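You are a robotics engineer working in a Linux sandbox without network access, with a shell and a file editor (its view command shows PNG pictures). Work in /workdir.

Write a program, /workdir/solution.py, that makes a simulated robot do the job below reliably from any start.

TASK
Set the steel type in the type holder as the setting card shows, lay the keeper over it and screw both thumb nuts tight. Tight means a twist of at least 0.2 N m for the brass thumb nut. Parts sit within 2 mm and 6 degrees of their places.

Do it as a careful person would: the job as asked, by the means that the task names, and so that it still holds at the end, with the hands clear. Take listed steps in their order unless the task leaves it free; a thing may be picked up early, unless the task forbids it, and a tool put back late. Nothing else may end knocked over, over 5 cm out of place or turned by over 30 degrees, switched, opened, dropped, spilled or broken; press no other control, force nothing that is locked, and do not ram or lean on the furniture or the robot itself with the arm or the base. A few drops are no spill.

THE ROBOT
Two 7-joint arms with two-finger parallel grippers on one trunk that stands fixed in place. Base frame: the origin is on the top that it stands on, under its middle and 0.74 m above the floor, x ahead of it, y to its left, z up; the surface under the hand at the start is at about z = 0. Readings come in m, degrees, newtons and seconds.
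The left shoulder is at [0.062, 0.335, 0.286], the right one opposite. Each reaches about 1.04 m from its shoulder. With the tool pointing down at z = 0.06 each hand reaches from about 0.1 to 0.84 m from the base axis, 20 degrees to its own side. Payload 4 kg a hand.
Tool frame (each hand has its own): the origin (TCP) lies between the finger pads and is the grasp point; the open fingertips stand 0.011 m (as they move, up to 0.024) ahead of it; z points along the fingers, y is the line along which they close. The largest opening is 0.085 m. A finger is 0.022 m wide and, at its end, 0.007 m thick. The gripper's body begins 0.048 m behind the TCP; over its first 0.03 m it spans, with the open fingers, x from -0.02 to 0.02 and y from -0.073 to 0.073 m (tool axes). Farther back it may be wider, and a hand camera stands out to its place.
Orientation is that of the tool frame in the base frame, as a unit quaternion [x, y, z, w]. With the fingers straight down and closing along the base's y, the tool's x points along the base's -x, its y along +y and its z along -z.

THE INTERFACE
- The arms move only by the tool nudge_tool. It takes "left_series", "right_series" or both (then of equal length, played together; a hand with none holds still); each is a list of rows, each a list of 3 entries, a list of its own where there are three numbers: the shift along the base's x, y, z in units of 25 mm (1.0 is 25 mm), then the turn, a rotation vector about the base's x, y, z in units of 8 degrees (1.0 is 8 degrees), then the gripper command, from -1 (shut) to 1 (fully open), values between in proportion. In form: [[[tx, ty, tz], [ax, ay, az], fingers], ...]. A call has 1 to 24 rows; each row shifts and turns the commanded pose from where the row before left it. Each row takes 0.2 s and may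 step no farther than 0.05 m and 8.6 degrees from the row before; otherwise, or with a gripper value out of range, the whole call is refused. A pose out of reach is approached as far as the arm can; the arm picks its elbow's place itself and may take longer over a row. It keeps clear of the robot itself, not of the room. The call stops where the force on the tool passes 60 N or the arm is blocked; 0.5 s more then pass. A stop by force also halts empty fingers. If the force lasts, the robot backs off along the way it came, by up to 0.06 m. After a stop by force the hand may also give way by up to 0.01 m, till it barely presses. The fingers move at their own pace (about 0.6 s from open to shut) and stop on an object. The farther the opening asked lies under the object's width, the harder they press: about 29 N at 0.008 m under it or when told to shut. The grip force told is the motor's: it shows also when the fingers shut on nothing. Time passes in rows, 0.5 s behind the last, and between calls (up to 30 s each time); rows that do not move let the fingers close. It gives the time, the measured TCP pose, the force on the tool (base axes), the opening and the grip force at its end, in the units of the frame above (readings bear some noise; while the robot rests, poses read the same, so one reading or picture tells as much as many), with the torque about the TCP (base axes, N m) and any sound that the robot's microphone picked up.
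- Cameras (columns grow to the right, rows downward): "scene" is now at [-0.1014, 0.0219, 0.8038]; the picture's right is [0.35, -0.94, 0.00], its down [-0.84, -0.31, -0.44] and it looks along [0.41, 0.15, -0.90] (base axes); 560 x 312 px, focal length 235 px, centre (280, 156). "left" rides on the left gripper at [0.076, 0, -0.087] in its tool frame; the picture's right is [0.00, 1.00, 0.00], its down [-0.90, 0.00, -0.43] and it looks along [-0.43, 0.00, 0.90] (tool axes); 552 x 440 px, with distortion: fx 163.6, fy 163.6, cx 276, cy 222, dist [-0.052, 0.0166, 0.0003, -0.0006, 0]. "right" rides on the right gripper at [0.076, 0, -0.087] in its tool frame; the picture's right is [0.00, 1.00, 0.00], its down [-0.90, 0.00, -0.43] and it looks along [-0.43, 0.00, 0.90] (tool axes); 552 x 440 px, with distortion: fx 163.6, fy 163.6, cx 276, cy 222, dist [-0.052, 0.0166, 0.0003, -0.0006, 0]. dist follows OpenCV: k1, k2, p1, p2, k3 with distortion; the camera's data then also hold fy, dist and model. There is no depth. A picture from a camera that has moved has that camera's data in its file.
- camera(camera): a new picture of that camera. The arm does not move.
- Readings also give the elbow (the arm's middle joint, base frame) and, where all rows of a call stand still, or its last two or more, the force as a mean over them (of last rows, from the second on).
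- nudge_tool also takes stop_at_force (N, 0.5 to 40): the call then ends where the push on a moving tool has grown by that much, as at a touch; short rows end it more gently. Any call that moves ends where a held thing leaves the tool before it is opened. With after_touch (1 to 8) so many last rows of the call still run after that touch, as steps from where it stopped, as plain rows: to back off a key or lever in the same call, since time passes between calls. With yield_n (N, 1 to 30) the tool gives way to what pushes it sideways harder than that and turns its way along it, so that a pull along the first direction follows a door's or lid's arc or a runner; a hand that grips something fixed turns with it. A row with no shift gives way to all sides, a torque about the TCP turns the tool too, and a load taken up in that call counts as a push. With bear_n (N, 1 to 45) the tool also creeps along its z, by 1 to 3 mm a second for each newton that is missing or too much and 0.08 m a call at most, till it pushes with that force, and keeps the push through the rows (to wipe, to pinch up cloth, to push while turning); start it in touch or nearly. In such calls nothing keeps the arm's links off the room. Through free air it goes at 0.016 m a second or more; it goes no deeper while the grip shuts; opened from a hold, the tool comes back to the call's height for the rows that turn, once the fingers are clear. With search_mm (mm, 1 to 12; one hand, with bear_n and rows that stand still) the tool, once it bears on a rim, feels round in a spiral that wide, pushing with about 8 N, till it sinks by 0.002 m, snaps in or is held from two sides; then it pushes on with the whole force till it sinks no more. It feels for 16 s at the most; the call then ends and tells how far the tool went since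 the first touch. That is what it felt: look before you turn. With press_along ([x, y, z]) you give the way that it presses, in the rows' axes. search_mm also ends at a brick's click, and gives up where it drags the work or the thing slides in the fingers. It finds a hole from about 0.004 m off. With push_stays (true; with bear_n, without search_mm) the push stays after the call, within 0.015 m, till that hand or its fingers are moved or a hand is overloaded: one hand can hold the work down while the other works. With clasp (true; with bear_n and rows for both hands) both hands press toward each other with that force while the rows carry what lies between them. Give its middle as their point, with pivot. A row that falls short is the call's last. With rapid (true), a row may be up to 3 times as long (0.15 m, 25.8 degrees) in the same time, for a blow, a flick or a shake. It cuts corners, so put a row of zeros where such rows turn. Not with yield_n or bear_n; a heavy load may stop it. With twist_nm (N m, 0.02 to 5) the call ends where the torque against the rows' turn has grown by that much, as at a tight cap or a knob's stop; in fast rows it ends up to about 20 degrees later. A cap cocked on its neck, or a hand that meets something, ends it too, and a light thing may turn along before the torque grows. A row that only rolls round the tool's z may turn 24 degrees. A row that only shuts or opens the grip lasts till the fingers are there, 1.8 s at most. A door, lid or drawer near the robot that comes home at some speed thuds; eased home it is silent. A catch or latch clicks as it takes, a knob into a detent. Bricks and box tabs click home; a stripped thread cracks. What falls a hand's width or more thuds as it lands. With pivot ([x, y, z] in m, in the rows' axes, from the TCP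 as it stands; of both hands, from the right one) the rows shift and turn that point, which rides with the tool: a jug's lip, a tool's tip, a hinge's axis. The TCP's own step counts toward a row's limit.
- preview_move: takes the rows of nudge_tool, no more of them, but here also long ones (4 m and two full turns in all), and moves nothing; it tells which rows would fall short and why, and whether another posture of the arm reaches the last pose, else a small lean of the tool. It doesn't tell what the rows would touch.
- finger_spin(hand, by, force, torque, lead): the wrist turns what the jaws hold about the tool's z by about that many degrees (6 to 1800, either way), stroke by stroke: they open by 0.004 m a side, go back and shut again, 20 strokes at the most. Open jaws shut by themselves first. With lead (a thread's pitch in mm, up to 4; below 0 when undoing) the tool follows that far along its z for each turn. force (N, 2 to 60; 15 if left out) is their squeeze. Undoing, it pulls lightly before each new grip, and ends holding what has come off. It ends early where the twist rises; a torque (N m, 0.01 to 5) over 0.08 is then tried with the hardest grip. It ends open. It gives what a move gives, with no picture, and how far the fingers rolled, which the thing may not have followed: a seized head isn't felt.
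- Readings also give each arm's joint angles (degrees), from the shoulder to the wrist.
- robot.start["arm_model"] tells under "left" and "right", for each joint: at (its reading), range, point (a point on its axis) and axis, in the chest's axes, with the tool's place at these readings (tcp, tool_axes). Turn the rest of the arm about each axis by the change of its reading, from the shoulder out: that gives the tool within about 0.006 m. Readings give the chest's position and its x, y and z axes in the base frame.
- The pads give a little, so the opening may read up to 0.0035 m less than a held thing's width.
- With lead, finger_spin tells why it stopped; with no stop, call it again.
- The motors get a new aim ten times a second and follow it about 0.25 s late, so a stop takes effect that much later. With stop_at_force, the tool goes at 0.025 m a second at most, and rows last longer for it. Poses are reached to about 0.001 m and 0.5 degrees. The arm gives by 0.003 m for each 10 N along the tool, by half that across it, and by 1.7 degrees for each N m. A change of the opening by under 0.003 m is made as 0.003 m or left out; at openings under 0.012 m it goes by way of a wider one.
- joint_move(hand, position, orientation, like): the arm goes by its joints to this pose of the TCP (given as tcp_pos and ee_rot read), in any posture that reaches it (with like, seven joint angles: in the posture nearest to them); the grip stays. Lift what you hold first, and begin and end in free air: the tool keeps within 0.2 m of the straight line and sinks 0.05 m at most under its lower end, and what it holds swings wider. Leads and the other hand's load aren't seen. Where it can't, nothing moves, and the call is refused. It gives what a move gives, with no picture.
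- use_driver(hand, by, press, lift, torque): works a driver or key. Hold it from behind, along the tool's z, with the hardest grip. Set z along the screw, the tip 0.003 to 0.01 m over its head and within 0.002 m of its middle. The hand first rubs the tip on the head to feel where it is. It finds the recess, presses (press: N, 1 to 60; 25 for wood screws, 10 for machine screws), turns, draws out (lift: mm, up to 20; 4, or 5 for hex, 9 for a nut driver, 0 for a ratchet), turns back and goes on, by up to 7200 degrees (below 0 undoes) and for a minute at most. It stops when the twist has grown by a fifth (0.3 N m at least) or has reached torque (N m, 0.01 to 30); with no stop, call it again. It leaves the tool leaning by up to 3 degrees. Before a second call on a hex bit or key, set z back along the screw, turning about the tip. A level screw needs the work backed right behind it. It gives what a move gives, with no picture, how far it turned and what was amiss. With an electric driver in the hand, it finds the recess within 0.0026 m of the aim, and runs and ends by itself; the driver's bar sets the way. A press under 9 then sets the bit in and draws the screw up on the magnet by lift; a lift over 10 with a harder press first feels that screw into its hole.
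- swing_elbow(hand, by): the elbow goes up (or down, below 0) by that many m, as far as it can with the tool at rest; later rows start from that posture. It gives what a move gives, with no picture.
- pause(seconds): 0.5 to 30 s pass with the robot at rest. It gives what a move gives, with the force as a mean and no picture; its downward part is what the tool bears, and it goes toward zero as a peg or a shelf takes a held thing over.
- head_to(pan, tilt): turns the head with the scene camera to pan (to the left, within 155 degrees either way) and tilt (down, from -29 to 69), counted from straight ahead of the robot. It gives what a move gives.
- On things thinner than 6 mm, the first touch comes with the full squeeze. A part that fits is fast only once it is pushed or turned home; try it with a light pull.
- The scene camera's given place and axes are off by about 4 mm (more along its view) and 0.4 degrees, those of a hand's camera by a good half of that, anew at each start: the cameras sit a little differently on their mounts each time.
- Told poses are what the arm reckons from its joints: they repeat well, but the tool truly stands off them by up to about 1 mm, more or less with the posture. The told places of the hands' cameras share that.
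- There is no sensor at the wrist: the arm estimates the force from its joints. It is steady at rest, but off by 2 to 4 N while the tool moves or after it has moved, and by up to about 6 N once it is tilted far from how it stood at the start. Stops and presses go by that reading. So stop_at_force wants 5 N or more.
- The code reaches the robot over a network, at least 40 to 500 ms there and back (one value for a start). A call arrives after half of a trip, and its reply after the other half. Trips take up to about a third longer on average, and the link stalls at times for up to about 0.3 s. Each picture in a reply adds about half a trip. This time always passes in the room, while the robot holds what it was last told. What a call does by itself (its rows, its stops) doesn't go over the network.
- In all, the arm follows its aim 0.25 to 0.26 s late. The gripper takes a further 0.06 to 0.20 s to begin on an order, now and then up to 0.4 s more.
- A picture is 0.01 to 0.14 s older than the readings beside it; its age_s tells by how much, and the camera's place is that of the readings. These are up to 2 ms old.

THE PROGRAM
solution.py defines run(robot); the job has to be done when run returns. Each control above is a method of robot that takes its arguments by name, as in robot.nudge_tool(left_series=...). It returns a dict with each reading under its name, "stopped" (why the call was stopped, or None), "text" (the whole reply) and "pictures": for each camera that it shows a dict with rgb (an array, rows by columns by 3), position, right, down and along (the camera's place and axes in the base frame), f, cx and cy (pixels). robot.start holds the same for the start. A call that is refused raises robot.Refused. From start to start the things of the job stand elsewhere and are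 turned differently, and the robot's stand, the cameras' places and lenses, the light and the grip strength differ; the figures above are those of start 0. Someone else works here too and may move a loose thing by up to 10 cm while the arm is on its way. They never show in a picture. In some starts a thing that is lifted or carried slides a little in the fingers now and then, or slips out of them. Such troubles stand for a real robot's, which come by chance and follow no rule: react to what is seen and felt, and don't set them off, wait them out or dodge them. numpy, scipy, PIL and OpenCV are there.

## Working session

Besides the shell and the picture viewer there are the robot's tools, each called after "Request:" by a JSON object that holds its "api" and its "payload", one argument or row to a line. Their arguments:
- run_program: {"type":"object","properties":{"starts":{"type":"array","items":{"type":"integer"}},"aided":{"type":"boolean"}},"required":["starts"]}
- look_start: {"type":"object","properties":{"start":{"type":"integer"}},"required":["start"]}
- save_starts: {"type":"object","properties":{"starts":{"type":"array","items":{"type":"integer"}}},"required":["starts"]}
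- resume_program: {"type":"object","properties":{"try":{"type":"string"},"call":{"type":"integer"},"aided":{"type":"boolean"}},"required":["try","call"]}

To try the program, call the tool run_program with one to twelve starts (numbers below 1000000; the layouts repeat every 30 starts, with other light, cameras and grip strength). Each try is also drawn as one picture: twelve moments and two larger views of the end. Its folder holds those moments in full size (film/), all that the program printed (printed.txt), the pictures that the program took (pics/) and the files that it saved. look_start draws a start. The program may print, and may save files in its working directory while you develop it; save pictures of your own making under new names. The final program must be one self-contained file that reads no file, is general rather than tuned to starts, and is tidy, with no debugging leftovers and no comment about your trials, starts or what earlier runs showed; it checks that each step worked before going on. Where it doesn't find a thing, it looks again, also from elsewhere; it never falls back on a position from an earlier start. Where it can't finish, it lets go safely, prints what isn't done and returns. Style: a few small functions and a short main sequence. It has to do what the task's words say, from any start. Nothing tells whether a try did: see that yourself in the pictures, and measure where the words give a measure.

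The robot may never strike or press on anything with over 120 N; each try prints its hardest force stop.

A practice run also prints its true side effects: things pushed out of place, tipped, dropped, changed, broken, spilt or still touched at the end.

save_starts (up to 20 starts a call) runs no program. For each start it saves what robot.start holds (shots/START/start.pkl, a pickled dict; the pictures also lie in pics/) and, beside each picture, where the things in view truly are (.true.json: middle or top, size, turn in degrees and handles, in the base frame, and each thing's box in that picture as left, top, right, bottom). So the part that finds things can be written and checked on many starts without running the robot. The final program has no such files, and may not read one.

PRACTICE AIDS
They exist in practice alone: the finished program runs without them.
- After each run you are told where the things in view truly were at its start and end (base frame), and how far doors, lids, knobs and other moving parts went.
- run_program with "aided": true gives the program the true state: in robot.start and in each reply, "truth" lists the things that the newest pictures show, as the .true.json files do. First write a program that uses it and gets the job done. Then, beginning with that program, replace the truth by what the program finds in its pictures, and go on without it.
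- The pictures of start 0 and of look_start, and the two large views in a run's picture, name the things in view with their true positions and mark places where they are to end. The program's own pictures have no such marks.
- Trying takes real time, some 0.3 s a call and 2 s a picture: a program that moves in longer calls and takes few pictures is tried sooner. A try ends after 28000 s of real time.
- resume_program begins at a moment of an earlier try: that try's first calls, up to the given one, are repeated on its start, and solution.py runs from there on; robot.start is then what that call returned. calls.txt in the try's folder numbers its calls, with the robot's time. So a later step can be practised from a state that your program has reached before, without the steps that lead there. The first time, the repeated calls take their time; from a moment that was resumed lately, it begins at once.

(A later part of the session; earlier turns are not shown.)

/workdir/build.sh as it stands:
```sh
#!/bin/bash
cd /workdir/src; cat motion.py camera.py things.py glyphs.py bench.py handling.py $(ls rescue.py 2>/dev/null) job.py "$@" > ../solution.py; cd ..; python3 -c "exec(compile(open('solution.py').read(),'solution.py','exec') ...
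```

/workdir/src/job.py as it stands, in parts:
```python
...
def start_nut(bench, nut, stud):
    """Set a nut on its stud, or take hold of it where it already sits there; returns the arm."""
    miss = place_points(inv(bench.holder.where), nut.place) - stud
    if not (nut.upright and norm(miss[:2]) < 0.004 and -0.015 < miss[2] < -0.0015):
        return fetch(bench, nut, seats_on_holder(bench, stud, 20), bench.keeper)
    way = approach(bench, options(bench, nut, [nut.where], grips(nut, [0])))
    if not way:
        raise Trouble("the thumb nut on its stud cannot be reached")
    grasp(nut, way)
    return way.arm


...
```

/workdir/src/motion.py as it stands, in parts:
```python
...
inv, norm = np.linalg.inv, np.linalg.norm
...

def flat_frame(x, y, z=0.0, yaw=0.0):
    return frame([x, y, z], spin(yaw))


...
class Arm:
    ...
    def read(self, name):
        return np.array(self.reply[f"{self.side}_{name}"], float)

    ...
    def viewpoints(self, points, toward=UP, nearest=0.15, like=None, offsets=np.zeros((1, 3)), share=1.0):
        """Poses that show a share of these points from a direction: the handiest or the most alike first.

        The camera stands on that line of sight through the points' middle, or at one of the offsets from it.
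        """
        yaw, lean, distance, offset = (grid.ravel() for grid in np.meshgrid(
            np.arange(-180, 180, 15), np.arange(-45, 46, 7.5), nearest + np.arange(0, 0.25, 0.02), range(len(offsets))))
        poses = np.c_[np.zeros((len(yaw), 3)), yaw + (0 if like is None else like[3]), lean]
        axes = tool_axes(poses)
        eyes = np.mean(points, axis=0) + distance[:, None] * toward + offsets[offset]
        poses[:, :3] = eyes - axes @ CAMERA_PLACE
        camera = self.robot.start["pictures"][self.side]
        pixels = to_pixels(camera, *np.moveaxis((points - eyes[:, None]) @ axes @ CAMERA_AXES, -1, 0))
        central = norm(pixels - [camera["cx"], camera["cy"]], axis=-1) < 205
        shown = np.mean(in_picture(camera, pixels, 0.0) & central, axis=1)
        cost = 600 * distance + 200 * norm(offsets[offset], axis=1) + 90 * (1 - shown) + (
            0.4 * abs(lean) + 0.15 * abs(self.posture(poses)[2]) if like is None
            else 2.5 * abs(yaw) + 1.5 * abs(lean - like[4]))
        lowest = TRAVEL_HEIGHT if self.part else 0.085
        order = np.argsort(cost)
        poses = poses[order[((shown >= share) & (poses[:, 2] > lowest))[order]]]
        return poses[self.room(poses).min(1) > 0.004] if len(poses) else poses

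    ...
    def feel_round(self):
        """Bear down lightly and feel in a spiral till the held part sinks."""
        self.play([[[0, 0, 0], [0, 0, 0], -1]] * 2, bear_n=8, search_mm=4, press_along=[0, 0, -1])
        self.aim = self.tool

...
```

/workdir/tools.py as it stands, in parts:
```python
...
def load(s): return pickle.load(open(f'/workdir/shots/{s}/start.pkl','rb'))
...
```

```bash
cd /workdir; cat > src/stuck.py <<'EOF'


def run(robot):
    arm = Arm(robot, "left")
    arm.opening = 0.0
    np.set_printoptions(precision=4, suppress=True)
    print(arm.pose, arm.read("joint angles"), arm.read("elbow"))
    arm.feel_round()
    print(arm.reply["text"][:1500])
    print(arm.pose, arm.read("joint angles"), arm.read("elbow"))
EOF
./build.sh stuck.py; grep -h -E "SEARCHED" -B3 runs/04[04]_start*/log.txt runs/03[89]_start*/log.txt | grep -E "felt to|SEARCHED" | sed -E 's/^\[[^]]*\] +//' | paste - - | awk '{print $3, $NF}' | sort -n | awk '{printf "%s>%s  ", $1, $2}'; echo; grep -c "felt to" runs/04[04]_start*/log.txt runs/03[89]_start*/log.txt | awk -F: '{s+=$2} END {print s}'; grep -l "60 N" runs/0*/log.txt
```

```text
1752 solution.py
18.0>17.9  18.1>17.7  18.2>17.2  18.4>10.0  18.7>18.0  20.2>6.4  20.3>13.3  20.3>7.0  20.4>7.2  20.5>13.0  20.6>14.2  20.6>15.4  20.6>7.0  20.6>7.7  20.7>15.4  20.7>7.5  20.8>14.6  20.8>7.2  20.8>7.6  20.9>7.8  21.0>14.3  21.0>14.4  21.0>16.3  21.0>9.8  21.2>15.1  21.2>5.9  21.2>7.7  21.3>14.3  21.3>14.9  21.3>15.0  21.3>15.0  21.4>14.5  21.4>7.6  21.4>7.6  21.5>14.9  21.6>14.1  21.6>8.0  21.6>8.7  21.7>14.1  21.7>19.8  21.8>7.7  21.9>14.1  21.9>15.3  21.9>15.6  22.0>15.3  22.0>16.0  22.0>8.8  22.1>15.1  22.3>14.4  22.5>18.2  22.5>7.7  22.5>7.9  22.6>8.1  22.7>15.3  22.7>15.5  22.7>15.7  23.0>12.2  23.1>15.7  23.1>8.1  23.2>16.1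  23.2>16.5  23.2>8.5  23.2>9.8  23.3>15.7  23.6>15.9  23.9>17.4  24.0>17.4  24.1>9.2  24.6>14.3  24.7>10.2  25.2>20.0  25.4>18.8  27.3>21.1  27.4>18.6  27.4>19.6  49.7>47.2  49.8>48.1  49.8>49.7  50.0>48.1  50.2>48.1  50.2>48.3  50.2>49.1  50.7>50.3  53.4>47.9  53.4>48.3  53.5>48.7  53.6>47.3  
651
runs/044_start137/log.txt
```

Request:
{"api": "resume_program", "payload": {
  "try": "044_start137",
  "call": 304,
  "aided": true
}}

```text
start 137: the program ran to its end; ended at 379 s after 1 calls; force stops 1, the hardest at 60 N; side effects: ty left1 is still touched; ty right2 is still touched; picture: runs/045_start137/film.png
truly, at the start (base frame, m): figure seven type middle [0.209, 0.399, 0.025], turned -76.0 degrees; dash type middle [0.225, 0.337, 0.025], turned -76.0 degrees; letter k type middle [0.233, 0.306, 0.025], turned -76.0 degrees; figure two type middle [0.271, 0.398, 0.025], turned -76.0 degrees; letter p type middle [0.287, 0.336, 0.025], turned -76.0 degrees; figure three type middle [0.171, -0.122, 0.025], turned -103.0 degrees; figure five type middle [0.164, -0.153, 0.025], turned -103.0 degrees; letter l type middle [0.157, -0.184, 0.025], turned -103.0 degrees; figure seven type middle [0.233, -0.12, 0.025], turned -103.0 degrees; figure four type middle [0.219, -0.182, 0.025], turned -103.0 degrees; type keeper middle [0.342, 0.126, 0.02], turned -102.0 degrees; brass thumb nut middle [0.413, 0.332, 0.008], turned -87.0 degrees; brass thumb nut middle [0.33, -0.055, 0.008], turned -106.0 degrees; setting card middle [0.568, 0.324, 0.133], turned -84.0 degrees; keeper rest middle [0.342, 0.126, 0.009], turned -102.0 degrees; type holder leaflet middle [0.54, -0.203, 0.133], turned -81.0 degrees
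truly, at the end (base frame, m): figure seven type middle [0.232, 0.202, 0.027], turned -91.0 degrees; dash type middle [0.231, 0.138, 0.027], turned -91.0 degrees; letter k type middle [0.232, 0.218, 0.027], turned -91.0 degrees; figure two type middle [0.231, 0.154, 0.027], turned -91.0 degrees; letter p type middle [0.23, 0.074, 0.027], turned -91.0 degrees; type keeper middle [0.342, 0.126, 0.02], turned -102.0 degrees; brass thumb nut middle [0.413, 0.332, 0.008], turned -87.0 degrees; brass thumb nut middle [0.33, -0.055, 0.008], turned -106.0 degrees; type holder middle [0.231, 0.146, 0.027], turned -91.0 degrees; keeper rest middle [0.342, 0.126, 0.009], turned -102.0 degrees; type block middle [0.25, 0.36, 0.008], turned -76.0 degrees; letter e type middle [0.217, 0.368, 0.025], turned -76.0 degrees; figure one type middle [0.279, 0.367, 0.025], turned -76.0 degrees; outer plate middle [0.212, -0.807, 0.02], turned -90.0 degrees; push-on clip middle [0.267, -0.807, 0.019], turned -90.0 degrees; outer plate middle [0.322, -0.807, 0.02], turned -90.0 degrees
[ 0.2448  0.1725  0.0657 90.4862  0.9724] [ 23.3  23.1 -20.1 142.2  25.2  16.8  23.4] [0.2119 0.271  0.674 ]
clock: 379.2
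left_tcp_pos: [0.2311, 0.1842, 0.0583]
left_ee_rot: [-0.688, 0.726, 0.004, 0.007]
left_ft_force: [-1.0, -1.8, 4.4]
left_mean force: [-0.41, -1.57, 7.26]
left_ft_torque: [0.15, 0.2, -0.1]
left_width: 0.0173
left_finger_force: 41.0
left_joint angles: [28.3, 23.6, -16.4, 144.9, 30.0, 14.6, 20.5]
left_elbow: [0.2102, 0.2561, 0.672]
right_tcp_pos: [0.1682, -0.7337, 0.3089]
right_ee_rot: [0.793, -0.609, 0.001, -0.001]
right_ft_force: [0.9, -0.4, -2.2]
right_mean force: [0.89, 0.13, -2.25]
right_ft_torque: [0.12, 0.21, -0.08]
right_width: 0.0281
right_finger_force: 0.0
right_joint angles: [-55.4, 16.0, 26.7, 88.7, -7.5, 77.0, 7.8]
right_elbow: [0.122, -0.4311, 0.6901]
left joints allow a turn about the tool's z of: [210.0, -220.0]
the left tool went since the first touch: [-0.0137, 0.0119, -0.0074]
chest position: [-0.0, 0.0001, 0.286]
chest axes: [[1.0, 0.0, 0.0], [0.0, 1.0, 0.0], [0.0, 0.0, 1.0]]
head pan, tilt: [18.1, 64.7]
stops so far: 1, the hardest at 60 N
stopped in row 2 (left hand): the force on the tool passed its limit at 60 N (the readings are from after the stop); the commanded pose is now the measured one
[ 0.2311  0.1842  0.0583 86.9195 -0.8973] [ 28.3  23.6 -16.4 144.9  30.   14.6  20.5] [0.2102 0.2561 0.672 ]
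```

```bash
cd /workdir; rm src/stuck.py; ./build.sh; awk 'length>120' solution.py; grep -nE "open\(|pickle|truth|print\(|import |DEV|TODO|start [0-9]|trial[s ]|earlier run" solution.py; python3 -m pyflakes solution.py 2>&1 | head; cp solution.py tmp/final_a.py; md5sum solution.py
```

```text
1742 solution.py
7:from collections import namedtuple
8:from contextlib import suppress
10:import cv2
11:import numpy as np
12:from scipy.ndimage import gaussian_filter, gaussian_filter1d, map_coordinates
13:from scipy.optimize import least_squares, linear_sum_assignment
14:from scipy.spatial import cKDTree
15:from scipy.spatial.transform import Rotation
665:def footprint(views, shape, centre, size, cell):
683:    own, mat = footprint(views, shape, centre, size, cell)
784:        trial_held = changed(trial * spread)
899:    mat = cv2.medianBlur(footprint(views, NUT, MIDDLE, AREA, 0.005)[1].astype(np.float32), 3)
1729:        print(f"The hand could not be withdrawn: {trouble}.")
1741:        print(f"Stopped: {trouble}. Not done: {', '.join(name for _, name in steps)}.")
python3.13: No module named pyflakes
1247d1e5862b5bc12e998be00b4fd68b  solution.py
```

Request:
{"api": "run_program", "payload": {
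  "starts": [210,211,212,213,214,215,216,217,218,219,220,221],
  "aided": false
}}

```text
start 210: the program ran to its end; ended at 1129 s after 591 calls; force stops 0; side effects: none; picture: runs/046_start210/film.png
truly, at the start (base frame, m): figure seven type middle [0.204, 0.548, 0.025], turned -74.0 degrees; dash type middle [0.221, 0.487, 0.025], turned -74.0 degrees; letter k type middle [0.23, 0.456, 0.025], turned -74.0 degrees; figure two type middle [0.266, 0.55, 0.025], turned -74.0 degrees; letter p type middle [0.284, 0.488, 0.025], turned -74.0 degrees; figure three type middle [0.185, -0.018, 0.025], turned -110.0 degrees; figure five type middle [0.174, -0.048, 0.025], turned -110.0 degrees; letter l type middle [0.163, -0.078, 0.025], turned -110.0 degrees; figure seven type middle [0.247, -0.023, 0.025], turned -110.0 degrees; figure four type middle [0.225, -0.083, 0.025], turned -110.0 degrees; type keeper middle [0.347, 0.233, 0.02], turned -76.0 degrees; brass thumb nut middle [0.304, 0.391, 0.008], turned -78.0 degrees; brass thumb nut middle [0.345, 0.034, 0.008], turned -97.0 degrees; type holder leaflet middle [0.578, -0.09, 0.133], turned -89.0 degrees; letter f type middle [0.236, -0.053, 0.025], turned -110.0 degrees; letter r type middle [0.196, 0.012, 0.025], turned -110.0 degrees
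truly, at the end (base frame, m): dash type middle [0.24, 0.224, 0.027], turned -92.0 degrees; figure two type middle [0.241, 0.24, 0.027], turned -93.0 degrees; letter p type middle [0.237, 0.16, 0.027], turned -93.0 degrees; figure five type middle [0.241, 0.256, 0.027], turned -92.0 degrees; letter l type middle [0.238, 0.176, 0.027], turned -93.0 degrees; figure seven type middle [0.239, 0.208, 0.027], turned -93.0 degrees; figure four type middle [0.239, 0.192, 0.027], turned -92.0 degrees; type keeper middle [0.241, 0.232, 0.039], turned -92.0 degrees; brass thumb nut middle [0.236, 0.126, 0.049], turned -120.0 degrees; brass thumb nut middle [0.245, 0.338, 0.049], turned 1.0 degrees; outer plate middle [0.212, -0.707, 0.02], turned -90.0 degrees; inner plate middle [0.212, -0.813, 0.02], turned -90.0 degrees; push-on clip middle [0.267, -0.707, 0.019], turned -90.0 degrees; inner plate middle [0.267, -0.813, 0.02], turned -90.0 degrees; plate board middle [0.295, -0.76, 0.011], turned -90.0 degrees; outer plate middle [0.322, -0.707, 0.02], turned -90.0 degrees

start 211: the program ran to its end; ended at 1048 s after 588 calls; force stops 0; side effects: none; picture: runs/046_start211/film.png
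truly, at the start (base frame, m): figure two type middle [0.278, 0.081, 0.025], turned -91.0 degrees; letter p type middle [0.277, 0.017, 0.025], turned -91.0 degrees; figure seven type middle [0.273, -0.362, 0.025], turned -102.0 degrees; figure four type middle [0.261, -0.425, 0.025], turned -102.0 degrees; type keeper middle [0.375, -0.177, 0.02], turned -112.0 degrees; brass thumb nut middle [0.374, 0.056, 0.008], turned -82.0 degrees; brass thumb nut middle [0.338, -0.343, 0.008], turned -100.0 degrees; setting card middle [0.567, -0.058, 0.133], turned -94.0 degrees; type holder leaflet middle [0.536, -0.543, 0.133], turned -78.0 degrees; keeper rest middle [0.375, -0.177, 0.009], turned -112.0 degrees; letter f type middle [0.267, -0.394, 0.025], turned -102.0 degrees; figure one type middle [0.277, 0.049, 0.025], turned -91.0 degrees; type holder middle [0.245, -0.17, 0.027], turned -90.0 degrees; type block middle [0.238, -0.388, 0.008], turned -102.0 degrees; type block middle [0.247, 0.049, 0.008], turned -91.0 degrees; letter r type middle [0.218, -0.335, 0.025], turned -102.0 degrees
truly, at the end (base frame, m): figure seven type middle [0.245, -0.194, 0.027], turned -90.0 degrees; dash type middle [0.245, -0.178, 0.027], turned -90.0 degrees; letter k type middle [0.245, -0.098, 0.027], turned -90.0 degrees; figure two type middle [0.245, -0.162, 0.027], turned -90.0 degrees; letter p type middle [0.244, -0.242, 0.027], turned -90.0 degrees; figure three type middle [0.245, -0.13, 0.027], turned -90.0 degrees; figure five type middle [0.245, -0.146, 0.027], turned -90.0 degrees; letter l type middle [0.245, -0.226, 0.027], turned -90.0 degrees; figure seven type middle [0.245, -0.114, 0.027], turned -91.0 degrees; figure four type middle [0.244, -0.21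, 0.027], turned -89.0 degrees; type keeper middle [0.245, -0.17, 0.039], turned -90.0 degrees; brass thumb nut middle [0.244, -0.276, 0.049], turned -20.0 degrees; brass thumb nut middle [0.245, -0.064, 0.049], turned 2.0 degrees

start 212: the program ran to its end; ended at 1225 s after 677 calls; force stops 0; side effects: none; picture: runs/046_start212/film.png
truly, at the start (base frame, m): figure seven type middle [0.215, 0.46, 0.025], turned -113.0 degrees; dash type middle [0.19, 0.401, 0.025], turned -113.0 degrees; letter k type middle [0.178, 0.371, 0.025], turned -113.0 degrees; figure two type middle [0.264, 0.422, 0.025], turned -113.0 degrees; letter p type middle [0.239, 0.363, 0.025], turned -113.0 degrees; figure three type middle [0.198, -0.088, 0.025], turned -104.0 degrees; figure five type middle [0.19, -0.119, 0.025], turned -104.0 degrees; letter l type middle [0.182, -0.15, 0.025], turned -104.0 degrees; figure seven type middle [0.26, -0.087, 0.025], turned -104.0 degrees; figure four type middle [0.244, -0.149, 0.025], turned -104.0 degrees; type keeper middle [0.341, 0.125, 0.02], turned -95.0 degrees; brass thumb nut middle [0.361, 0.332, 0.008], turned -70.0 degrees; brass thumb nut middle [0.359, -0.089, 0.008], turned -86.0 degrees; setting card middle [0.523, 0.308, 0.133], turned -90.0 degrees; figure one type middle [0.251, 0.392, 0.025], turned -113.0 degrees; keeper rest middle [0.341, 0.125, 0.009], turned -95.0 degrees
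truly, at the end (base frame, m): figure seven type middle [0.245, 0.186, 0.027], turned -90.0 degrees; dash type middle [0.245, 0.122, 0.027], turned -90.0 degrees; letter k type middle [0.245, 0.202, 0.027], turned -90.0 degrees; figure two type middle [0.245, 0.138, 0.027], turned -91.0 degrees; letter p type middle [0.244, 0.058, 0.027], turned -91.0 degrees; figure three type middle [0.245, 0.17, 0.027], turned -90.0 degrees; figure five type middle [0.245, 0.154, 0.027], turned -90.0 degrees; letter l type middle [0.244, 0.074, 0.027], turned -90.0 degrees; figure seven type middle [0.244, 0.106, 0.027], turned -90.0 degrees; figure four type middle [0.244, 0.09, 0.027], turned -90.0 degrees; type keeper middle [0.245, 0.129, 0.039], turned -90.0 degrees; brass thumb nut middle [0.244, 0.024, 0.049], turned -90.0 degrees; brass thumb nut middle [0.245, 0.236, 0.049], turned 79.0 degrees; outer plate middle [0.212, -0.807, 0.02], turned -90.0 degrees; push-on clip middle [0.267, -0.807, 0.019], turned -90.0 degrees; outer plate middle [0.322, -0.807, 0.02], turned -90.0 degrees

start 213: the program ran to its end; ended at 1204 s after 595 calls; force stops 0; side effects: none; picture: runs/046_start213/film.png
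truly, at the start (base frame, m): figure seven type middle [0.116, 0.115, 0.025], turned -86.0 degrees; figure two type middle [0.177, 0.103, 0.025], turned -86.0 degrees; letter p type middle [0.181, 0.04, 0.025], turned -86.0 degrees; figure three type middle [0.193, -0.494, 0.025], turned -88.0 degrees; figure five type middle [0.194, -0.526, 0.025], turned -88.0 degrees; letter l type middle [0.195, -0.558, 0.025], turned -88.0 degrees; figure seven type middle [0.252, -0.476, 0.025], turned -88.0 degrees; figure four type middle [0.254, -0.54, 0.025], turned -88.0 degrees; type keeper middle [0.279, -0.194, 0.02], turned -79.0 degrees; brass thumb nut middle [0.284, -0.019, 0.008], turned -111.0 degrees; brass thumb nut middle [0.321, -0.351, 0.008], turned -121.0 degrees; type holder leaflet middle [0.491, -0.573, 0.133], turned -98.0 degrees; setting card middle [0.508, -0.058, 0.133], turned -101.0 degrees; letter f type middle [0.253, -0.508, 0.025], turned -88.0 degrees; type block middle [0.223, -0.509, 0.008], turned -88.0 degrees; keeper rest middle [0.279, -0.194, 0.009], turned -79.0 degrees
truly, at the end (base frame, m): figure seven type middle [0.195, -0.244, 0.027], turned -90.0 degrees; dash type middle [0.195, -0.228, 0.027], turned -90.0 degrees; letter k type middle [0.195, -0.148, 0.027], turned -90.0 degrees; figure two type middle [0.195, -0.212, 0.027], turned -90.0 degrees; letter p type middle [0.195, -0.292, 0.027], turned -90.0 degrees; figure three type middle [0.195, -0.18, 0.027], turned -90.0 degrees; figure five type middle [0.195, -0.196, 0.027], turned -90.0 degrees; letter l type middle [0.195, -0.276, 0.027], turned -90.0 degrees; figure seven type middle [0.195, -0.164, 0.027], turned -90.0 degrees; figure four type middle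 [0.195, -0.26, 0.027], turned -90.0 degrees; type keeper middle [0.196, -0.22, 0.039], turned -90.0 degrees; brass thumb nut middle [0.195, -0.114, 0.049], turned -56.0 degrees; brass thumb nut middle [0.195, -0.326, 0.049], turned 154.0 degrees; letter f type middle [0.253, -0.508, 0.025], turned -88.0 degrees; type block middle [0.223, -0.509, 0.008], turned -88.0 degrees; letter r type middle [0.192, -0.462, 0.025], turned -88.0 degrees

start 214: the program ran to its end; ended at 1657 s after 885 calls; force stops 0; side effects: none; picture: runs/046_start214/film.png
truly, at the start (base frame, m): figure seven type middle [0.194, 0.456, 0.025], turned -69.0 degrees; dash type middle [0.217, 0.396, 0.025], turned -69.0 degrees; letter k type middle [0.229, 0.366, 0.025], turned -69.0 degrees; figure two type middle [0.256, 0.463, 0.025], turned -69.0 degrees; letter p type middle [0.279, 0.403, 0.025], turned -69.0 degrees; figure three type middle [0.149, -0.084, 0.025], turned -105.0 degrees; figure five type middle [0.141, -0.115, 0.025], turned -105.0 degrees; letter l type middle [0.133, -0.146, 0.025], turned -105.0 degrees; figure seven type middle [0.212, -0.084, 0.025], turned -105.0 degrees; figure four type middle [0.195, -0.146, 0.025], turned -105.0 degrees; type keeper middle [0.386, 0.159, 0.02], turned -87.0 degrees; brass thumb nut middle [0.305, 0.305, 0.008], turned -67.0 degrees; brass thumb nut middle [0.379, -0.081, 0.008], turned -97.0 degrees; keeper rest middle [0.386, 0.159, 0.009], turned -87.0 degrees; type holder middle [0.245, 0.13, 0.027], turned -90.0 degrees; letter f type middle [0.203, -0.115, 0.025], turned -105.0 degrees
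truly, at the end (base frame, m): dash type middle [0.246, 0.122, 0.027], turned -90.0 degrees; letter k type middle [0.245, 0.202, 0.027], turned -90.0 degrees; figure two type middle [0.246, 0.138, 0.027], turned -90.0 degrees; letter p type middle [0.246, 0.058, 0.027], turned -90.0 degrees; figure five type middle [0.245, 0.154, 0.027], turned -90.0 degrees; letter l type middle [0.246, 0.074, 0.027], turned -90.0 degrees; figure seven type middle [0.246, 0.106, 0.027], turned -90.0 degrees; figure four type middle [0.246, 0.09, 0.027], turned -89.0 degrees; type keeper middle [0.245, 0.13, 0.039], turned -90.0 degrees; brass thumb nut middle [0.246, 0.024, 0.049], turned 71.0 degrees; brass thumb nut middle [0.245, 0.236, 0.049], turned -57.0 degrees; outer plate middle [0.212, -0.807, 0.02], turned -90.0 degrees; push-on clip middle [0.267, -0.807, 0.019], turned -90.0 degrees; outer plate middle [0.322, -0.807, 0.02], turned -90.0 degrees; inner plate middle [0.212, -0.913, 0.02], turned -90.0 degrees; plate board middle [0.295, -0.86, 0.011], turned -90.0 degrees

start 215: the program ran to its end; ended at 1928 s after 1101 calls; force stops 0; side effects: none; picture: runs/046_start215/film.png
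truly, at the start (base frame, m): figure seven type middle [0.205, 0.402, 0.025], turned -74.0 degrees; dash type middle [0.223, 0.34, 0.025], turned -74.0 degrees; letter k type middle [0.232, 0.31, 0.025], turned -74.0 degrees; figure two type middle [0.267, 0.403, 0.025], turned -74.0 degrees; letter p type middle [0.285, 0.342, 0.025], turned -74.0 degrees; figure three type middle [0.185, -0.128, 0.025], turned -126.0 degrees; figure five type middle [0.166, -0.154, 0.025], turned -126.0 degrees; letter l type middle [0.148, -0.18, 0.025], turned -126.0 degrees; figure seven type middle [0.243, -0.15, 0.025], turned -126.0 degrees; figure four type middle [0.206, -0.202, 0.025], turned -126.0 degrees; type keeper middle [0.343, 0.113, 0.02], turned -108.0 degrees; brass thumb nut middle [0.352, 0.297, 0.008], turned -90.0 degrees; brass thumb nut middle [0.341, -0.048, 0.008], turned -90.0 degrees; setting card middle [0.54, 0.279, 0.133], turned -86.0 degrees; figure one type middle [0.276, 0.373, 0.025], turned -74.0 degrees; keeper rest middle [0.343, 0.113, 0.009], turned -108.0 degrees
truly, at the end (base frame, m): figure seven type middle [0.242, 0.184, 0.027], turned -90.0 degrees; dash type middle [0.243, 0.12, 0.027], turned -90.0 degrees; letter k type middle [0.242, 0.2, 0.027], turned -90.0 degrees; figure two type middle [0.243, 0.137, 0.027], turned -89.0 degrees; letter p type middle [0.244, 0.056, 0.027], turned -89.0 degrees; figure three type middle [0.243, 0.168, 0.027], turned -89.0 degrees; figure five type middle [0.243, 0.152, 0.027], turned -89.0 degrees; letter l type middle [0.244, 0.073, 0.027], turned -90.0 degrees; figure seven type middle [0.243, 0.104, 0.027], turned -90.0 degrees; figure four type middle [0.243, 0.089, 0.027],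 turned -89.0 degrees; type keeper middle [0.243, 0.129, 0.039], turned -89.0 degrees; brass thumb nut middle [0.242, 0.234, 0.049], turned -57.0 degrees; brass thumb nut middle [0.244, 0.022, 0.049], turned 48.0 degrees; outer plate middle [0.212, -0.807, 0.02], turned -90.0 degrees; push-on clip middle [0.267, -0.807, 0.019], turned -90.0 degrees; outer plate middle [0.322, -0.807, 0.02], turned -90.0 degrees

start 216: the program ran to its end; ended at 1095 s after 609 calls; force stops 0; side effects: none; picture: runs/046_start216/film.png
truly, at the start (base frame, m): figure seven type middle [0.185, 0.428, 0.025], turned -113.0 degrees; dash type middle [0.16, 0.369, 0.025], turned -113.0 degrees; letter k type middle [0.147, 0.34, 0.025], turned -113.0 degrees; figure two type middle [0.234, 0.39, 0.025], turned -113.0 degrees; letter p type middle [0.209, 0.331, 0.025], turned -113.0 degrees; figure three type middle [0.077, -0.108, 0.025], turned -86.0 degrees; figure five type middle [0.08, -0.14, 0.025], turned -86.0 degrees; letter l type middle [0.082, -0.172, 0.025], turned -86.0 degrees; figure seven type middle [0.136, -0.088, 0.025], turned -86.0 degrees; figure four type middle [0.141, -0.152, 0.025], turned -86.0 degrees; type keeper middle [0.324, 0.15, 0.02], turned -111.0 degrees; brass thumb nut middle [0.321, 0.334, 0.008], turned -88.0 degrees; brass thumb nut middle [0.372, -0.009, 0.008], turned -58.0 degrees; setting card middle [0.518, 0.302, 0.133], turned -93.0 degrees; keeper rest middle [0.324, 0.15, 0.009], turned -111.0 degrees; figure one type middle [0.221, 0.361, 0.025], turned -113.0 degrees
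truly, at the end (base frame, m): figure seven type middle [0.195, 0.106, 0.027], turned -90.0 degrees; dash type middle [0.195, 0.122, 0.027], turned -90.0 degrees; letter k type middle [0.195, 0.202, 0.027], turned -91.0 degrees; figure two type middle [0.195, 0.138, 0.027], turned -89.0 degrees; letter p type middle [0.195, 0.058, 0.027], turned -89.0 degrees; figure three type middle [0.195, 0.17, 0.027], turned -90.0 degrees; figure five type middle [0.195, 0.154, 0.027], turned -90.0 degrees; letter l type middle [0.195, 0.074, 0.027], turned -90.0 degrees; figure seven type middle [0.195, 0.186, 0.027], turned -90.0 degrees; figure four type middle [0.195, 0.09, 0.027], turned -90.0 degrees; type keeper middle [0.195, 0.13, 0.039], turned -90.0 degrees; brass thumb nut middle [0.195, 0.024, 0.049], turned -145.0 degrees; brass thumb nut middle [0.195, 0.236, 0.049], turned 46.0 degrees; outer plate middle [0.162, -0.807, 0.02], turned -90.0 degrees; push-on clip middle [0.217, -0.807, 0.019], turned -90.0 degrees; outer plate middle [0.272, -0.807, 0.02], turned -90.0 degrees

start 217: the program ran to its end; ended at 1261 s after 657 calls; force stops 0; side effects: none; picture: runs/046_start217/film.png
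truly, at the start (base frame, m): dash type middle [0.196, 0.402, 0.025], turned -87.0 degrees; letter k type middle [0.198, 0.37, 0.025], turned -87.0 degrees; figure two type middle [0.254, 0.452, 0.025], turned -87.0 degrees; letter p type middle [0.257, 0.388, 0.025], turned -87.0 degrees; figure three type middle [0.18, -0.123, 0.025], turned -73.0 degrees; figure five type middle [0.189, -0.153, 0.025], turned -73.0 degrees; letter l type middle [0.199, -0.184, 0.025], turned -73.0 degrees; figure seven type middle [0.232, -0.089, 0.025], turned -73.0 degrees; figure four type middle [0.251, -0.15, 0.025], turned -73.0 degrees; type keeper middle [0.359, 0.116, 0.02], turned -80.0 degrees; brass thumb nut middle [0.303, 0.291, 0.008], turned -78.0 degrees; brass thumb nut middle [0.322, -0.093, 0.008], turned -57.0 degrees; type holder leaflet middle [0.514, -0.093, 0.133], turned -90.0 degrees; setting card middle [0.526, 0.346, 0.133], turned -89.0 degrees; letter f type middle [0.242, -0.12, 0.025], turned -73.0 degrees; keeper rest middle [0.359, 0.116, 0.009], turned -80.0 degrees
truly, at the end (base frame, m): figure seven type middle [0.24, 0.183, 0.027], turned -88.0 degrees; dash type middle [0.242, 0.119, 0.027], turned -88.0 degrees; letter k type middle [0.239, 0.199, 0.027], turned -89.0 degrees; figure two type middle [0.241, 0.135, 0.027], turned -88.0 degrees; letter p type middle [0.244, 0.055, 0.027], turned -88.0 degrees; figure three type middle [0.24, 0.167, 0.027], turned -89.0 degrees; letter l type middle [0.244, 0.071, 0.027], turned -88.0 degrees; figure seven type middle [0.243, 0.103, 0.027], turned -88.0 degrees; figure four type middle [0.243, 0.087, 0.027], turned -88.0 degrees; type keeper middle [0.242, 0.127, 0.039], turned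 -88.0 degrees; brass thumb nut middle [0.245, 0.021, 0.049], turned 42.0 degrees; brass thumb nut middle [0.239, 0.233, 0.049], turned 3.0 degrees; outer plate middle [0.212, -0.807, 0.02], turned -90.0 degrees; push-on clip middle [0.267, -0.807, 0.019], turned -90.0 degrees; outer plate middle [0.322, -0.807, 0.02], turned -90.0 degrees; inner plate middle [0.212, -0.913, 0.02], turned -90.0 degrees

start 218: the program ran to its end; ended at 1252 s after 580 calls; force stops 0; side effects: none; picture: runs/046_start218/film.png
truly, at the start (base frame, m): figure seven type middle [0.219, 0.48, 0.025], turned -124.0 degrees; dash type middle [0.183, 0.427, 0.025], turned -124.0 degrees; letter k type middle [0.165, 0.4, 0.025], turned -124.0 degrees; figure two type middle [0.26, 0.433, 0.025], turned -124.0 degrees; letter p type middle [0.224, 0.38, 0.025], turned -124.0 degrees; figure three type middle [0.124, -0.095, 0.025], turned -85.0 degrees; figure five type middle [0.127, -0.127, 0.025], turned -85.0 degrees; letter l type middle [0.13, -0.159, 0.025], turned -85.0 degrees; figure seven type middle [0.182, -0.074, 0.025], turned -85.0 degrees; figure four type middle [0.188, -0.138, 0.025], turned -85.0 degrees; type keeper middle [0.344, 0.131, 0.02], turned -88.0 degrees; brass thumb nut middle [0.35, 0.332, 0.008], turned -123.0 degrees; brass thumb nut middle [0.394, -0.032, 0.008], turned -97.0 degrees; setting card middle [0.511, 0.346, 0.133], turned -95.0 degrees; keeper rest middle [0.344, 0.131, 0.009], turned -88.0 degrees; type holder leaflet middle [0.554, -0.156, 0.133], turned -82.0 degrees
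truly, at the end (base frame, m): figure seven type middle [0.245, 0.186, 0.027], turned -91.0 degrees; dash type middle [0.244, 0.122, 0.027], turned -91.0 degrees; letter k type middle [0.245, 0.202, 0.027], turned -91.0 degrees; figure two type middle [0.245, 0.138, 0.027], turned -91.0 degrees; letter p type middle [0.243, 0.058, 0.027], turned -90.0 degrees; figure three type middle [0.245, 0.17, 0.027], turned -91.0 degrees; figure five type middle [0.245, 0.154, 0.027], turned -91.0 degrees; letter l type middle [0.244, 0.074, 0.027], turned -91.0 degrees; figure seven type middle [0.244, 0.106, 0.027], turned -91.0 degrees; figure four type middle [0.244, 0.09, 0.027], turned -91.0 degrees; type keeper middle [0.244, 0.13, 0.039], turned -91.0 degrees; brass thumb nut middle [0.243, 0.024, 0.049], turned -123.0 degrees; brass thumb nut middle [0.246, 0.236, 0.049], turned -1.0 degrees; outer plate middle [0.212, -0.807, 0.02], turned -90.0 degrees; push-on clip middle [0.267, -0.807, 0.019], turned -90.0 degrees; outer plate middle [0.322, -0.807, 0.02], turned -90.0 degrees

start 219: the program ran to its end; ended at 1637 s after 748 calls; force stops 0; side effects: none; picture: runs/046_start219/film.png
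truly, at the start (base frame, m): figure seven type middle [0.185, 0.429, 0.025], turned -115.0 degrees; dash type middle [0.158, 0.371, 0.025], turned -115.0 degrees; letter k type middle [0.145, 0.342, 0.025], turned -115.0 degrees; figure two type middle [0.233, 0.389, 0.025], turned -115.0 degrees; letter p type middle [0.206, 0.331, 0.025], turned -115.0 degrees; figure three type middle [0.153, -0.156, 0.025], turned -77.0 degrees; figure five type middle [0.161, -0.187, 0.025], turned -77.0 degrees; letter l type middle [0.168, -0.218, 0.025], turned -77.0 degrees; figure seven type middle [0.208, -0.127, 0.025], turned -77.0 degrees; figure four type middle [0.223, -0.189, 0.025], turned -77.0 degrees; type keeper middle [0.282, 0.11, 0.02], turned -88.0 degrees; brass thumb nut middle [0.315, 0.349, 0.008], turned -56.0 degrees; brass thumb nut middle [0.298, -0.099, 0.008], turned -110.0 degrees; setting card middle [0.461, 0.331, 0.133], turned -88.0 degrees; type holder leaflet middle [0.512, -0.198, 0.133], turned -87.0 degrees; keeper rest middle [0.282, 0.11, 0.009], turned -88.0 degrees
truly, at the end (base frame, m): figure seven type middle [0.195, 0.185, 0.027], turned -90.0 degrees; dash type middle [0.195, 0.121, 0.027], turned -90.0 degrees; letter k type middle [0.195, 0.201, 0.027], turned -90.0 degrees; figure two type middle [0.195, 0.137, 0.027], turned -90.0 degrees; letter p type middle [0.194, 0.057, 0.027], turned -90.0 degrees; figure three type middle [0.195, 0.169, 0.027], turned -90.0 degrees; figure five type middle [0.195, 0.153, 0.027], turned -90.0 degrees; letter l type middle [0.194, 0.073, 0.027], turned -90.0 degrees; figure seven type middle [0.195, 0.105, 0.027], turned -90.0 degrees; figure four type middle [0.194, 0.089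, 0.027], turned -90.0 degrees; type keeper middle [0.194, 0.129, 0.039], turned -90.0 degrees; brass thumb nut middle [0.194, 0.023, 0.049], turned -121.0 degrees; brass thumb nut middle [0.195, 0.235, 0.049], turned 43.0 degrees; outer plate middle [0.162, -0.807, 0.02], turned -90.0 degrees; push-on clip middle [0.217, -0.807, 0.019], turned -90.0 degrees; outer plate middle [0.272, -0.807, 0.02], turned -90.0 degrees

start 220: the program ran to its end; ended at 1215 s after 603 calls; force stops 0; side effects: none; picture: runs/046_start220/film.png
truly, at the start (base frame, m): figure seven type middle [0.198, 0.467, 0.025], turned -80.0 degrees; dash type middle [0.209, 0.404, 0.025], turned -80.0 degrees; letter k type middle [0.215, 0.372, 0.025], turned -80.0 degrees; figure two type middle [0.26, 0.462, 0.025], turned -80.0 degrees; letter p type middle [0.271, 0.399, 0.025], turned -80.0 degrees; figure three type middle [0.214, -0.113, 0.025], turned -109.0 degrees; figure five type middle [0.204, -0.143, 0.025], turned -109.0 degrees; letter l type middle [0.193, -0.173, 0.025], turned -109.0 degrees; figure seven type middle [0.276, -0.117, 0.025], turned -109.0 degrees; figure four type middle [0.255, -0.178, 0.025], turned -109.0 degrees; type keeper middle [0.338, 0.142, 0.02], turned -99.0 degrees; brass thumb nut middle [0.363, 0.311, 0.008], turned -78.0 degrees; brass thumb nut middle [0.422, -0.002, 0.008], turned -95.0 degrees; type holder leaflet middle [0.582, -0.105, 0.133], turned -84.0 degrees; setting card middle [0.516, 0.36, 0.133], turned -93.0 degrees; keeper rest middle [0.338, 0.142, 0.009], turned -99.0 degrees
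truly, at the end (base frame, m): figure seven type middle [0.246, 0.184, 0.027], turned -90.0 degrees; dash type middle [0.246, 0.121, 0.027], turned -90.0 degrees; letter k type middle [0.246, 0.2, 0.027], turned -90.0 degrees; figure two type middle [0.246, 0.136, 0.027], turned -89.0 degrees; letter p type middle [0.246, 0.056, 0.027], turned -89.0 degrees; figure three type middle [0.246, 0.169, 0.027], turned -90.0 degrees; figure five type middle [0.246, 0.152, 0.027], turned -90.0 degrees; letter l type middle [0.246, 0.072, 0.027], turned -90.0 degrees; figure seven type middle [0.246, 0.105, 0.027], turned -90.0 degrees; figure four type middle [0.246, 0.088, 0.027], turned -90.0 degrees; type keeper middle [0.246, 0.128, 0.039], turned -90.0 degrees; brass thumb nut middle [0.246, 0.022, 0.049], turned -93.0 degrees; brass thumb nut middle [0.246, 0.234, 0.049], turned -31.0 degrees; outer plate middle [0.212, -0.807, 0.02], turned -90.0 degrees; push-on clip middle [0.267, -0.807, 0.019], turned -90.0 degrees; outer plate middle [0.322, -0.807, 0.02], turned -90.0 degrees

start 221: the program ran to its end; ended at 1166 s after 630 calls; force stops 0; side effects: none; picture: runs/046_start221/film.png
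truly, at the start (base frame, m): figure seven type middle [0.216, 0.573, 0.025], turned -106.0 degrees; dash type middle [0.198, 0.512, 0.025], turned -106.0 degrees; letter k type middle [0.189, 0.481, 0.025], turned -106.0 degrees; figure two type middle [0.269, 0.541, 0.025], turned -106.0 degrees; letter p type middle [0.251, 0.48, 0.025], turned -106.0 degrees; figure three type middle [0.187, -0.005, 0.025], turned -108.0 degrees; figure five type middle [0.177, -0.035, 0.025], turned -108.0 degrees; letter l type middle [0.167, -0.066, 0.025], turned -108.0 degrees; figure seven type middle [0.249, -0.008, 0.025], turned -108.0 degrees; figure four type middle [0.229, -0.069, 0.025], turned -108.0 degrees; type keeper middle [0.328, 0.216, 0.02], turned -80.0 degrees; brass thumb nut middle [0.289, 0.388, 0.008], turned -56.0 degrees; brass thumb nut middle [0.325, 0.03, 0.008], turned -107.0 degrees; setting card middle [0.527, 0.351, 0.133], turned -92.0 degrees; type holder leaflet middle [0.527, -0.122, 0.133], turned -96.0 degrees; figure one type middle [0.26, 0.51, 0.025], turned -106.0 degrees
truly, at the end (base frame, m): figure seven type middle [0.244, 0.288, 0.027], turned -90.0 degrees; dash type middle [0.244, 0.224, 0.027], turned -90.0 degrees; letter k type middle [0.244, 0.304, 0.027], turned -90.0 degrees; figure two type middle [0.245, 0.24, 0.027], turned -90.0 degrees; letter p type middle [0.245, 0.16, 0.027], turned -90.0 degrees; figure three type middle [0.244, 0.272, 0.027], turned -90.0 degrees; figure five type middle [0.245, 0.256, 0.027], turned -90.0 degrees; letter l type middle [0.244, 0.176, 0.027], turned -90.0 degrees; figure seven type middle [0.244, 0.208, 0.027], turned -90.0 degrees; figure four type middle [0.245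, 0.192, 0.027], turned -90.0 degrees; type keeper middle [0.245, 0.231, 0.039], turned -90.0 degrees; brass thumb nut middle [0.245, 0.126, 0.049], turned -59.0 degrees; brass thumb nut middle [0.244, 0.338, 0.049], turned -30.0 degrees; outer plate middle [0.212, -0.707, 0.02], turned -90.0 degrees; inner plate middle [0.212, -0.813, 0.02], turned -90.0 degrees; push-on clip middle [0.267, -0.707, 0.019], turned -90.0 degrees
```

```bash
cd /workdir; for d in runs/046_start*; do echo "$d printed: $(wc -c < $d/printed.txt) calls $(wc -l < $d/calls.txt) cams $(grep -c camera $d/calls.txt) spins $(grep -c finger_spin $d/calls.txt)"; done; ls runs/046_start210 runs/046_start210/film; ls runs/046_start210/pics | tail -4; grep -vE "nudge_tool$|pause$|camera$|preview_move$|finger_spin$" runs/046_start215/calls.txt | head -20
```

```text
runs/046_start210 printed: 0 calls 591 cams 71 spins 8
runs/046_start211 printed: 0 calls 588 cams 71 spins 8
runs/046_start212 printed: 0 calls 677 cams 89 spins 9
runs/046_start213 printed: 0 calls 595 cams 71 spins 9
runs/046_start214 printed: 0 calls 885 cams 118 spins 8
runs/046_start215 printed: 0 calls 1101 cams 150 spins 8
runs/046_start216 printed: 0 calls 609 cams 71 spins 8
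runs/046_start217 printed: 0 calls 657 cams 77 spins 8
runs/046_start218 printed: 0 calls 580 cams 71 spins 8
runs/046_start219 printed: 0 calls 748 cams 95 spins 8
runs/046_start220 printed: 0 calls 603 cams 73 spins 8
runs/046_start221 printed: 0 calls 630 cams 72 spins 8
runs/046_start210:
calls.txt
film
film.png
pics
printed.txt
solution.py

runs/046_start210/film:
00_0s.png
01_33s.png
02_71s.png
03_93s.png
04_148s.png
05_218s.png
06_306s.png
07_425s.png
08_585s.png
09_782s.png
10_973s.png
11_1129s.png
612_left.json
612_left.png
616_left.json
616_left.png
4 7.6 s swing_elbow
9 23.9 s swing_elbow
20 52.2 s swing_elbow
104 167.5 s swing_elbow
141 219.5 s swing_elbow
263 370.1 s swing_elbow
318 451.5 s swing_elbow
367 530.8 s swing_elbow
814 1138.5 s swing_elbow
```

View /workdir/runs/046_start210/film.png

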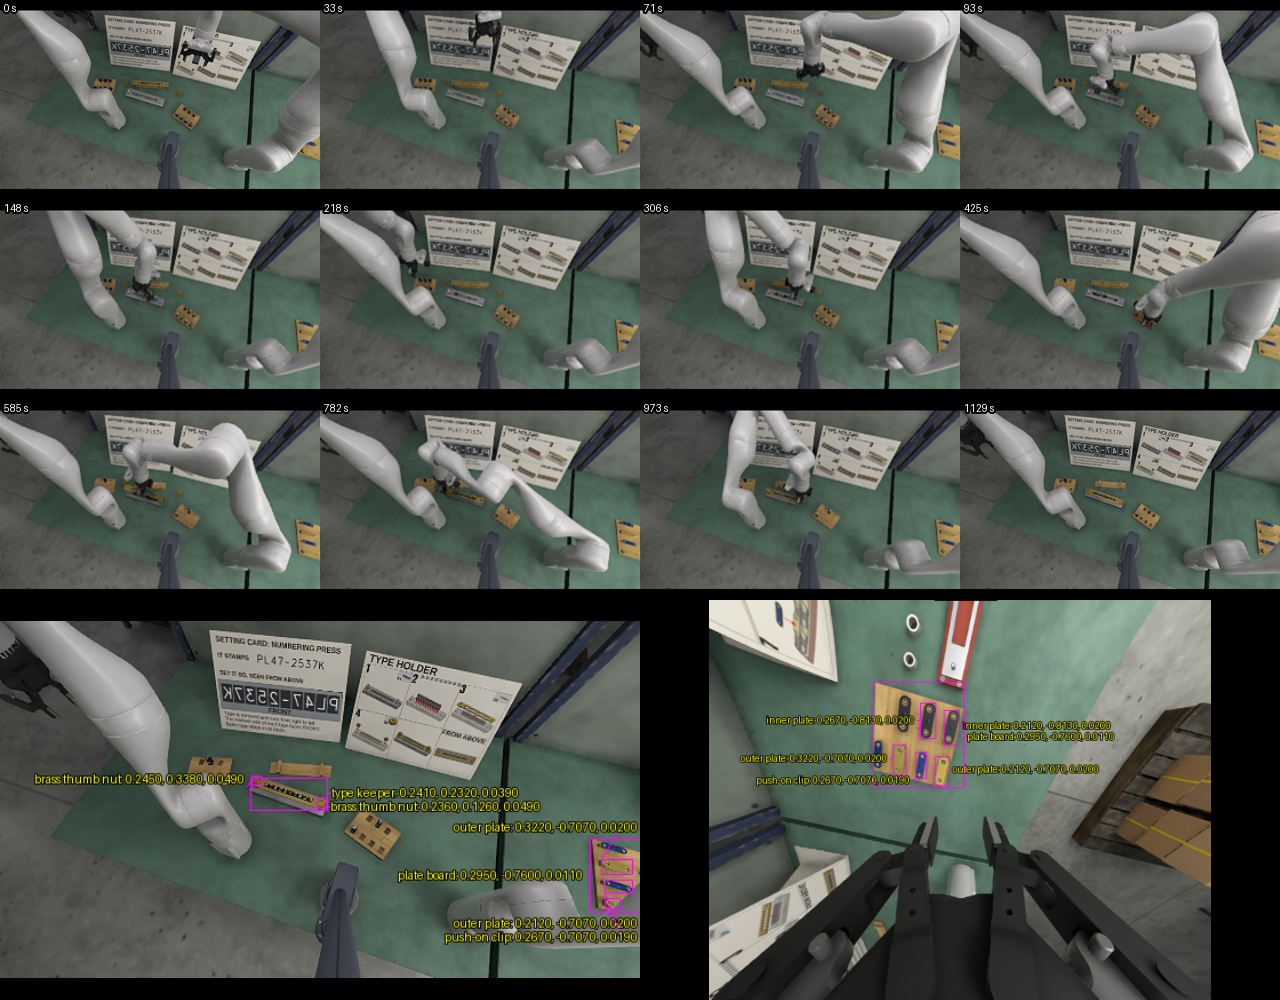

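```bash
cd /workdir; cat > tmp/lines.py <<'EOF'
import sys, glob, json, re, numpy as np, cv2
src = open('/workdir/tmp/final_a.py').read(); g = {}; exec(src, g)
ends = {210:(.241,.232,-92),211:(.245,-.17,-90),212:(.245,.129,-90),213:(.196,-.22,-90),214:(.245,.13,-90),215:(.243,.129,-89),216:(.195,.13,-90),217:(.242,.127,-88),218:(.244,.13,-91),219:(.194,.129,-90),220:(.246,.128,-90),221:(.245,.231,-90)}
tiles = []
for s, (x, y, yaw) in ends.items():
    best = None
    for j in sorted(glob.glob(f'runs/046_start{s}/pics/*.json'), key=lambda p: int(p.split('/')[-1].split('_')[0]))[-14:]:
        d = json.load(open(j)); im = cv2.imread(j[:-5] + '.png')
        cam = dict(cx=d['cx'], cy=d['cy'], f=d.get('f', d.get('fx')), fy=d['fy'], dist=d['dist'], rgb=im)
        T = g['frame'](d['position'], np.array([d[k] for k in ('right', 'down', 'along')]).T)
        P = g['place_points'](g['flat_frame'](x, y, .046, yaw), g['lattice'](.26, .05, .0004))
        q = g['place_points'](np.linalg.inv(T), P); px = g['to_pixels'](cam, *np.moveaxis(q, -1, 0))
        mid = px[40:85, 120:530]
        vis = g['in_picture'](cam, mid, .03).mean(); res = np.linalg.norm(np.diff(mid, axis=0), axis=-1).min() * np.linalg.norm(np.diff(mid, axis=1), axis=-1).min()
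        sc = vis ** 8 * res
        if best is None or sc > best[0]: best = sc, cv2.remap(im, px.astype(np.float32), None, cv2.INTER_CUBIC), j
    t = best[1]; cv2.putText(t, f"{s} {best[2].split('/')[-1][:-5]}", (2, 14), 0, .5, (0, 255, 255)); tiles.append(t)
cv2.imwrite('tmp/lines.png', np.vstack([np.hstack(tiles[i:i + 2]) for i in range(0, 12, 2)]))
EOF
./py tmp/lines.py
```

```text
(no output)
```

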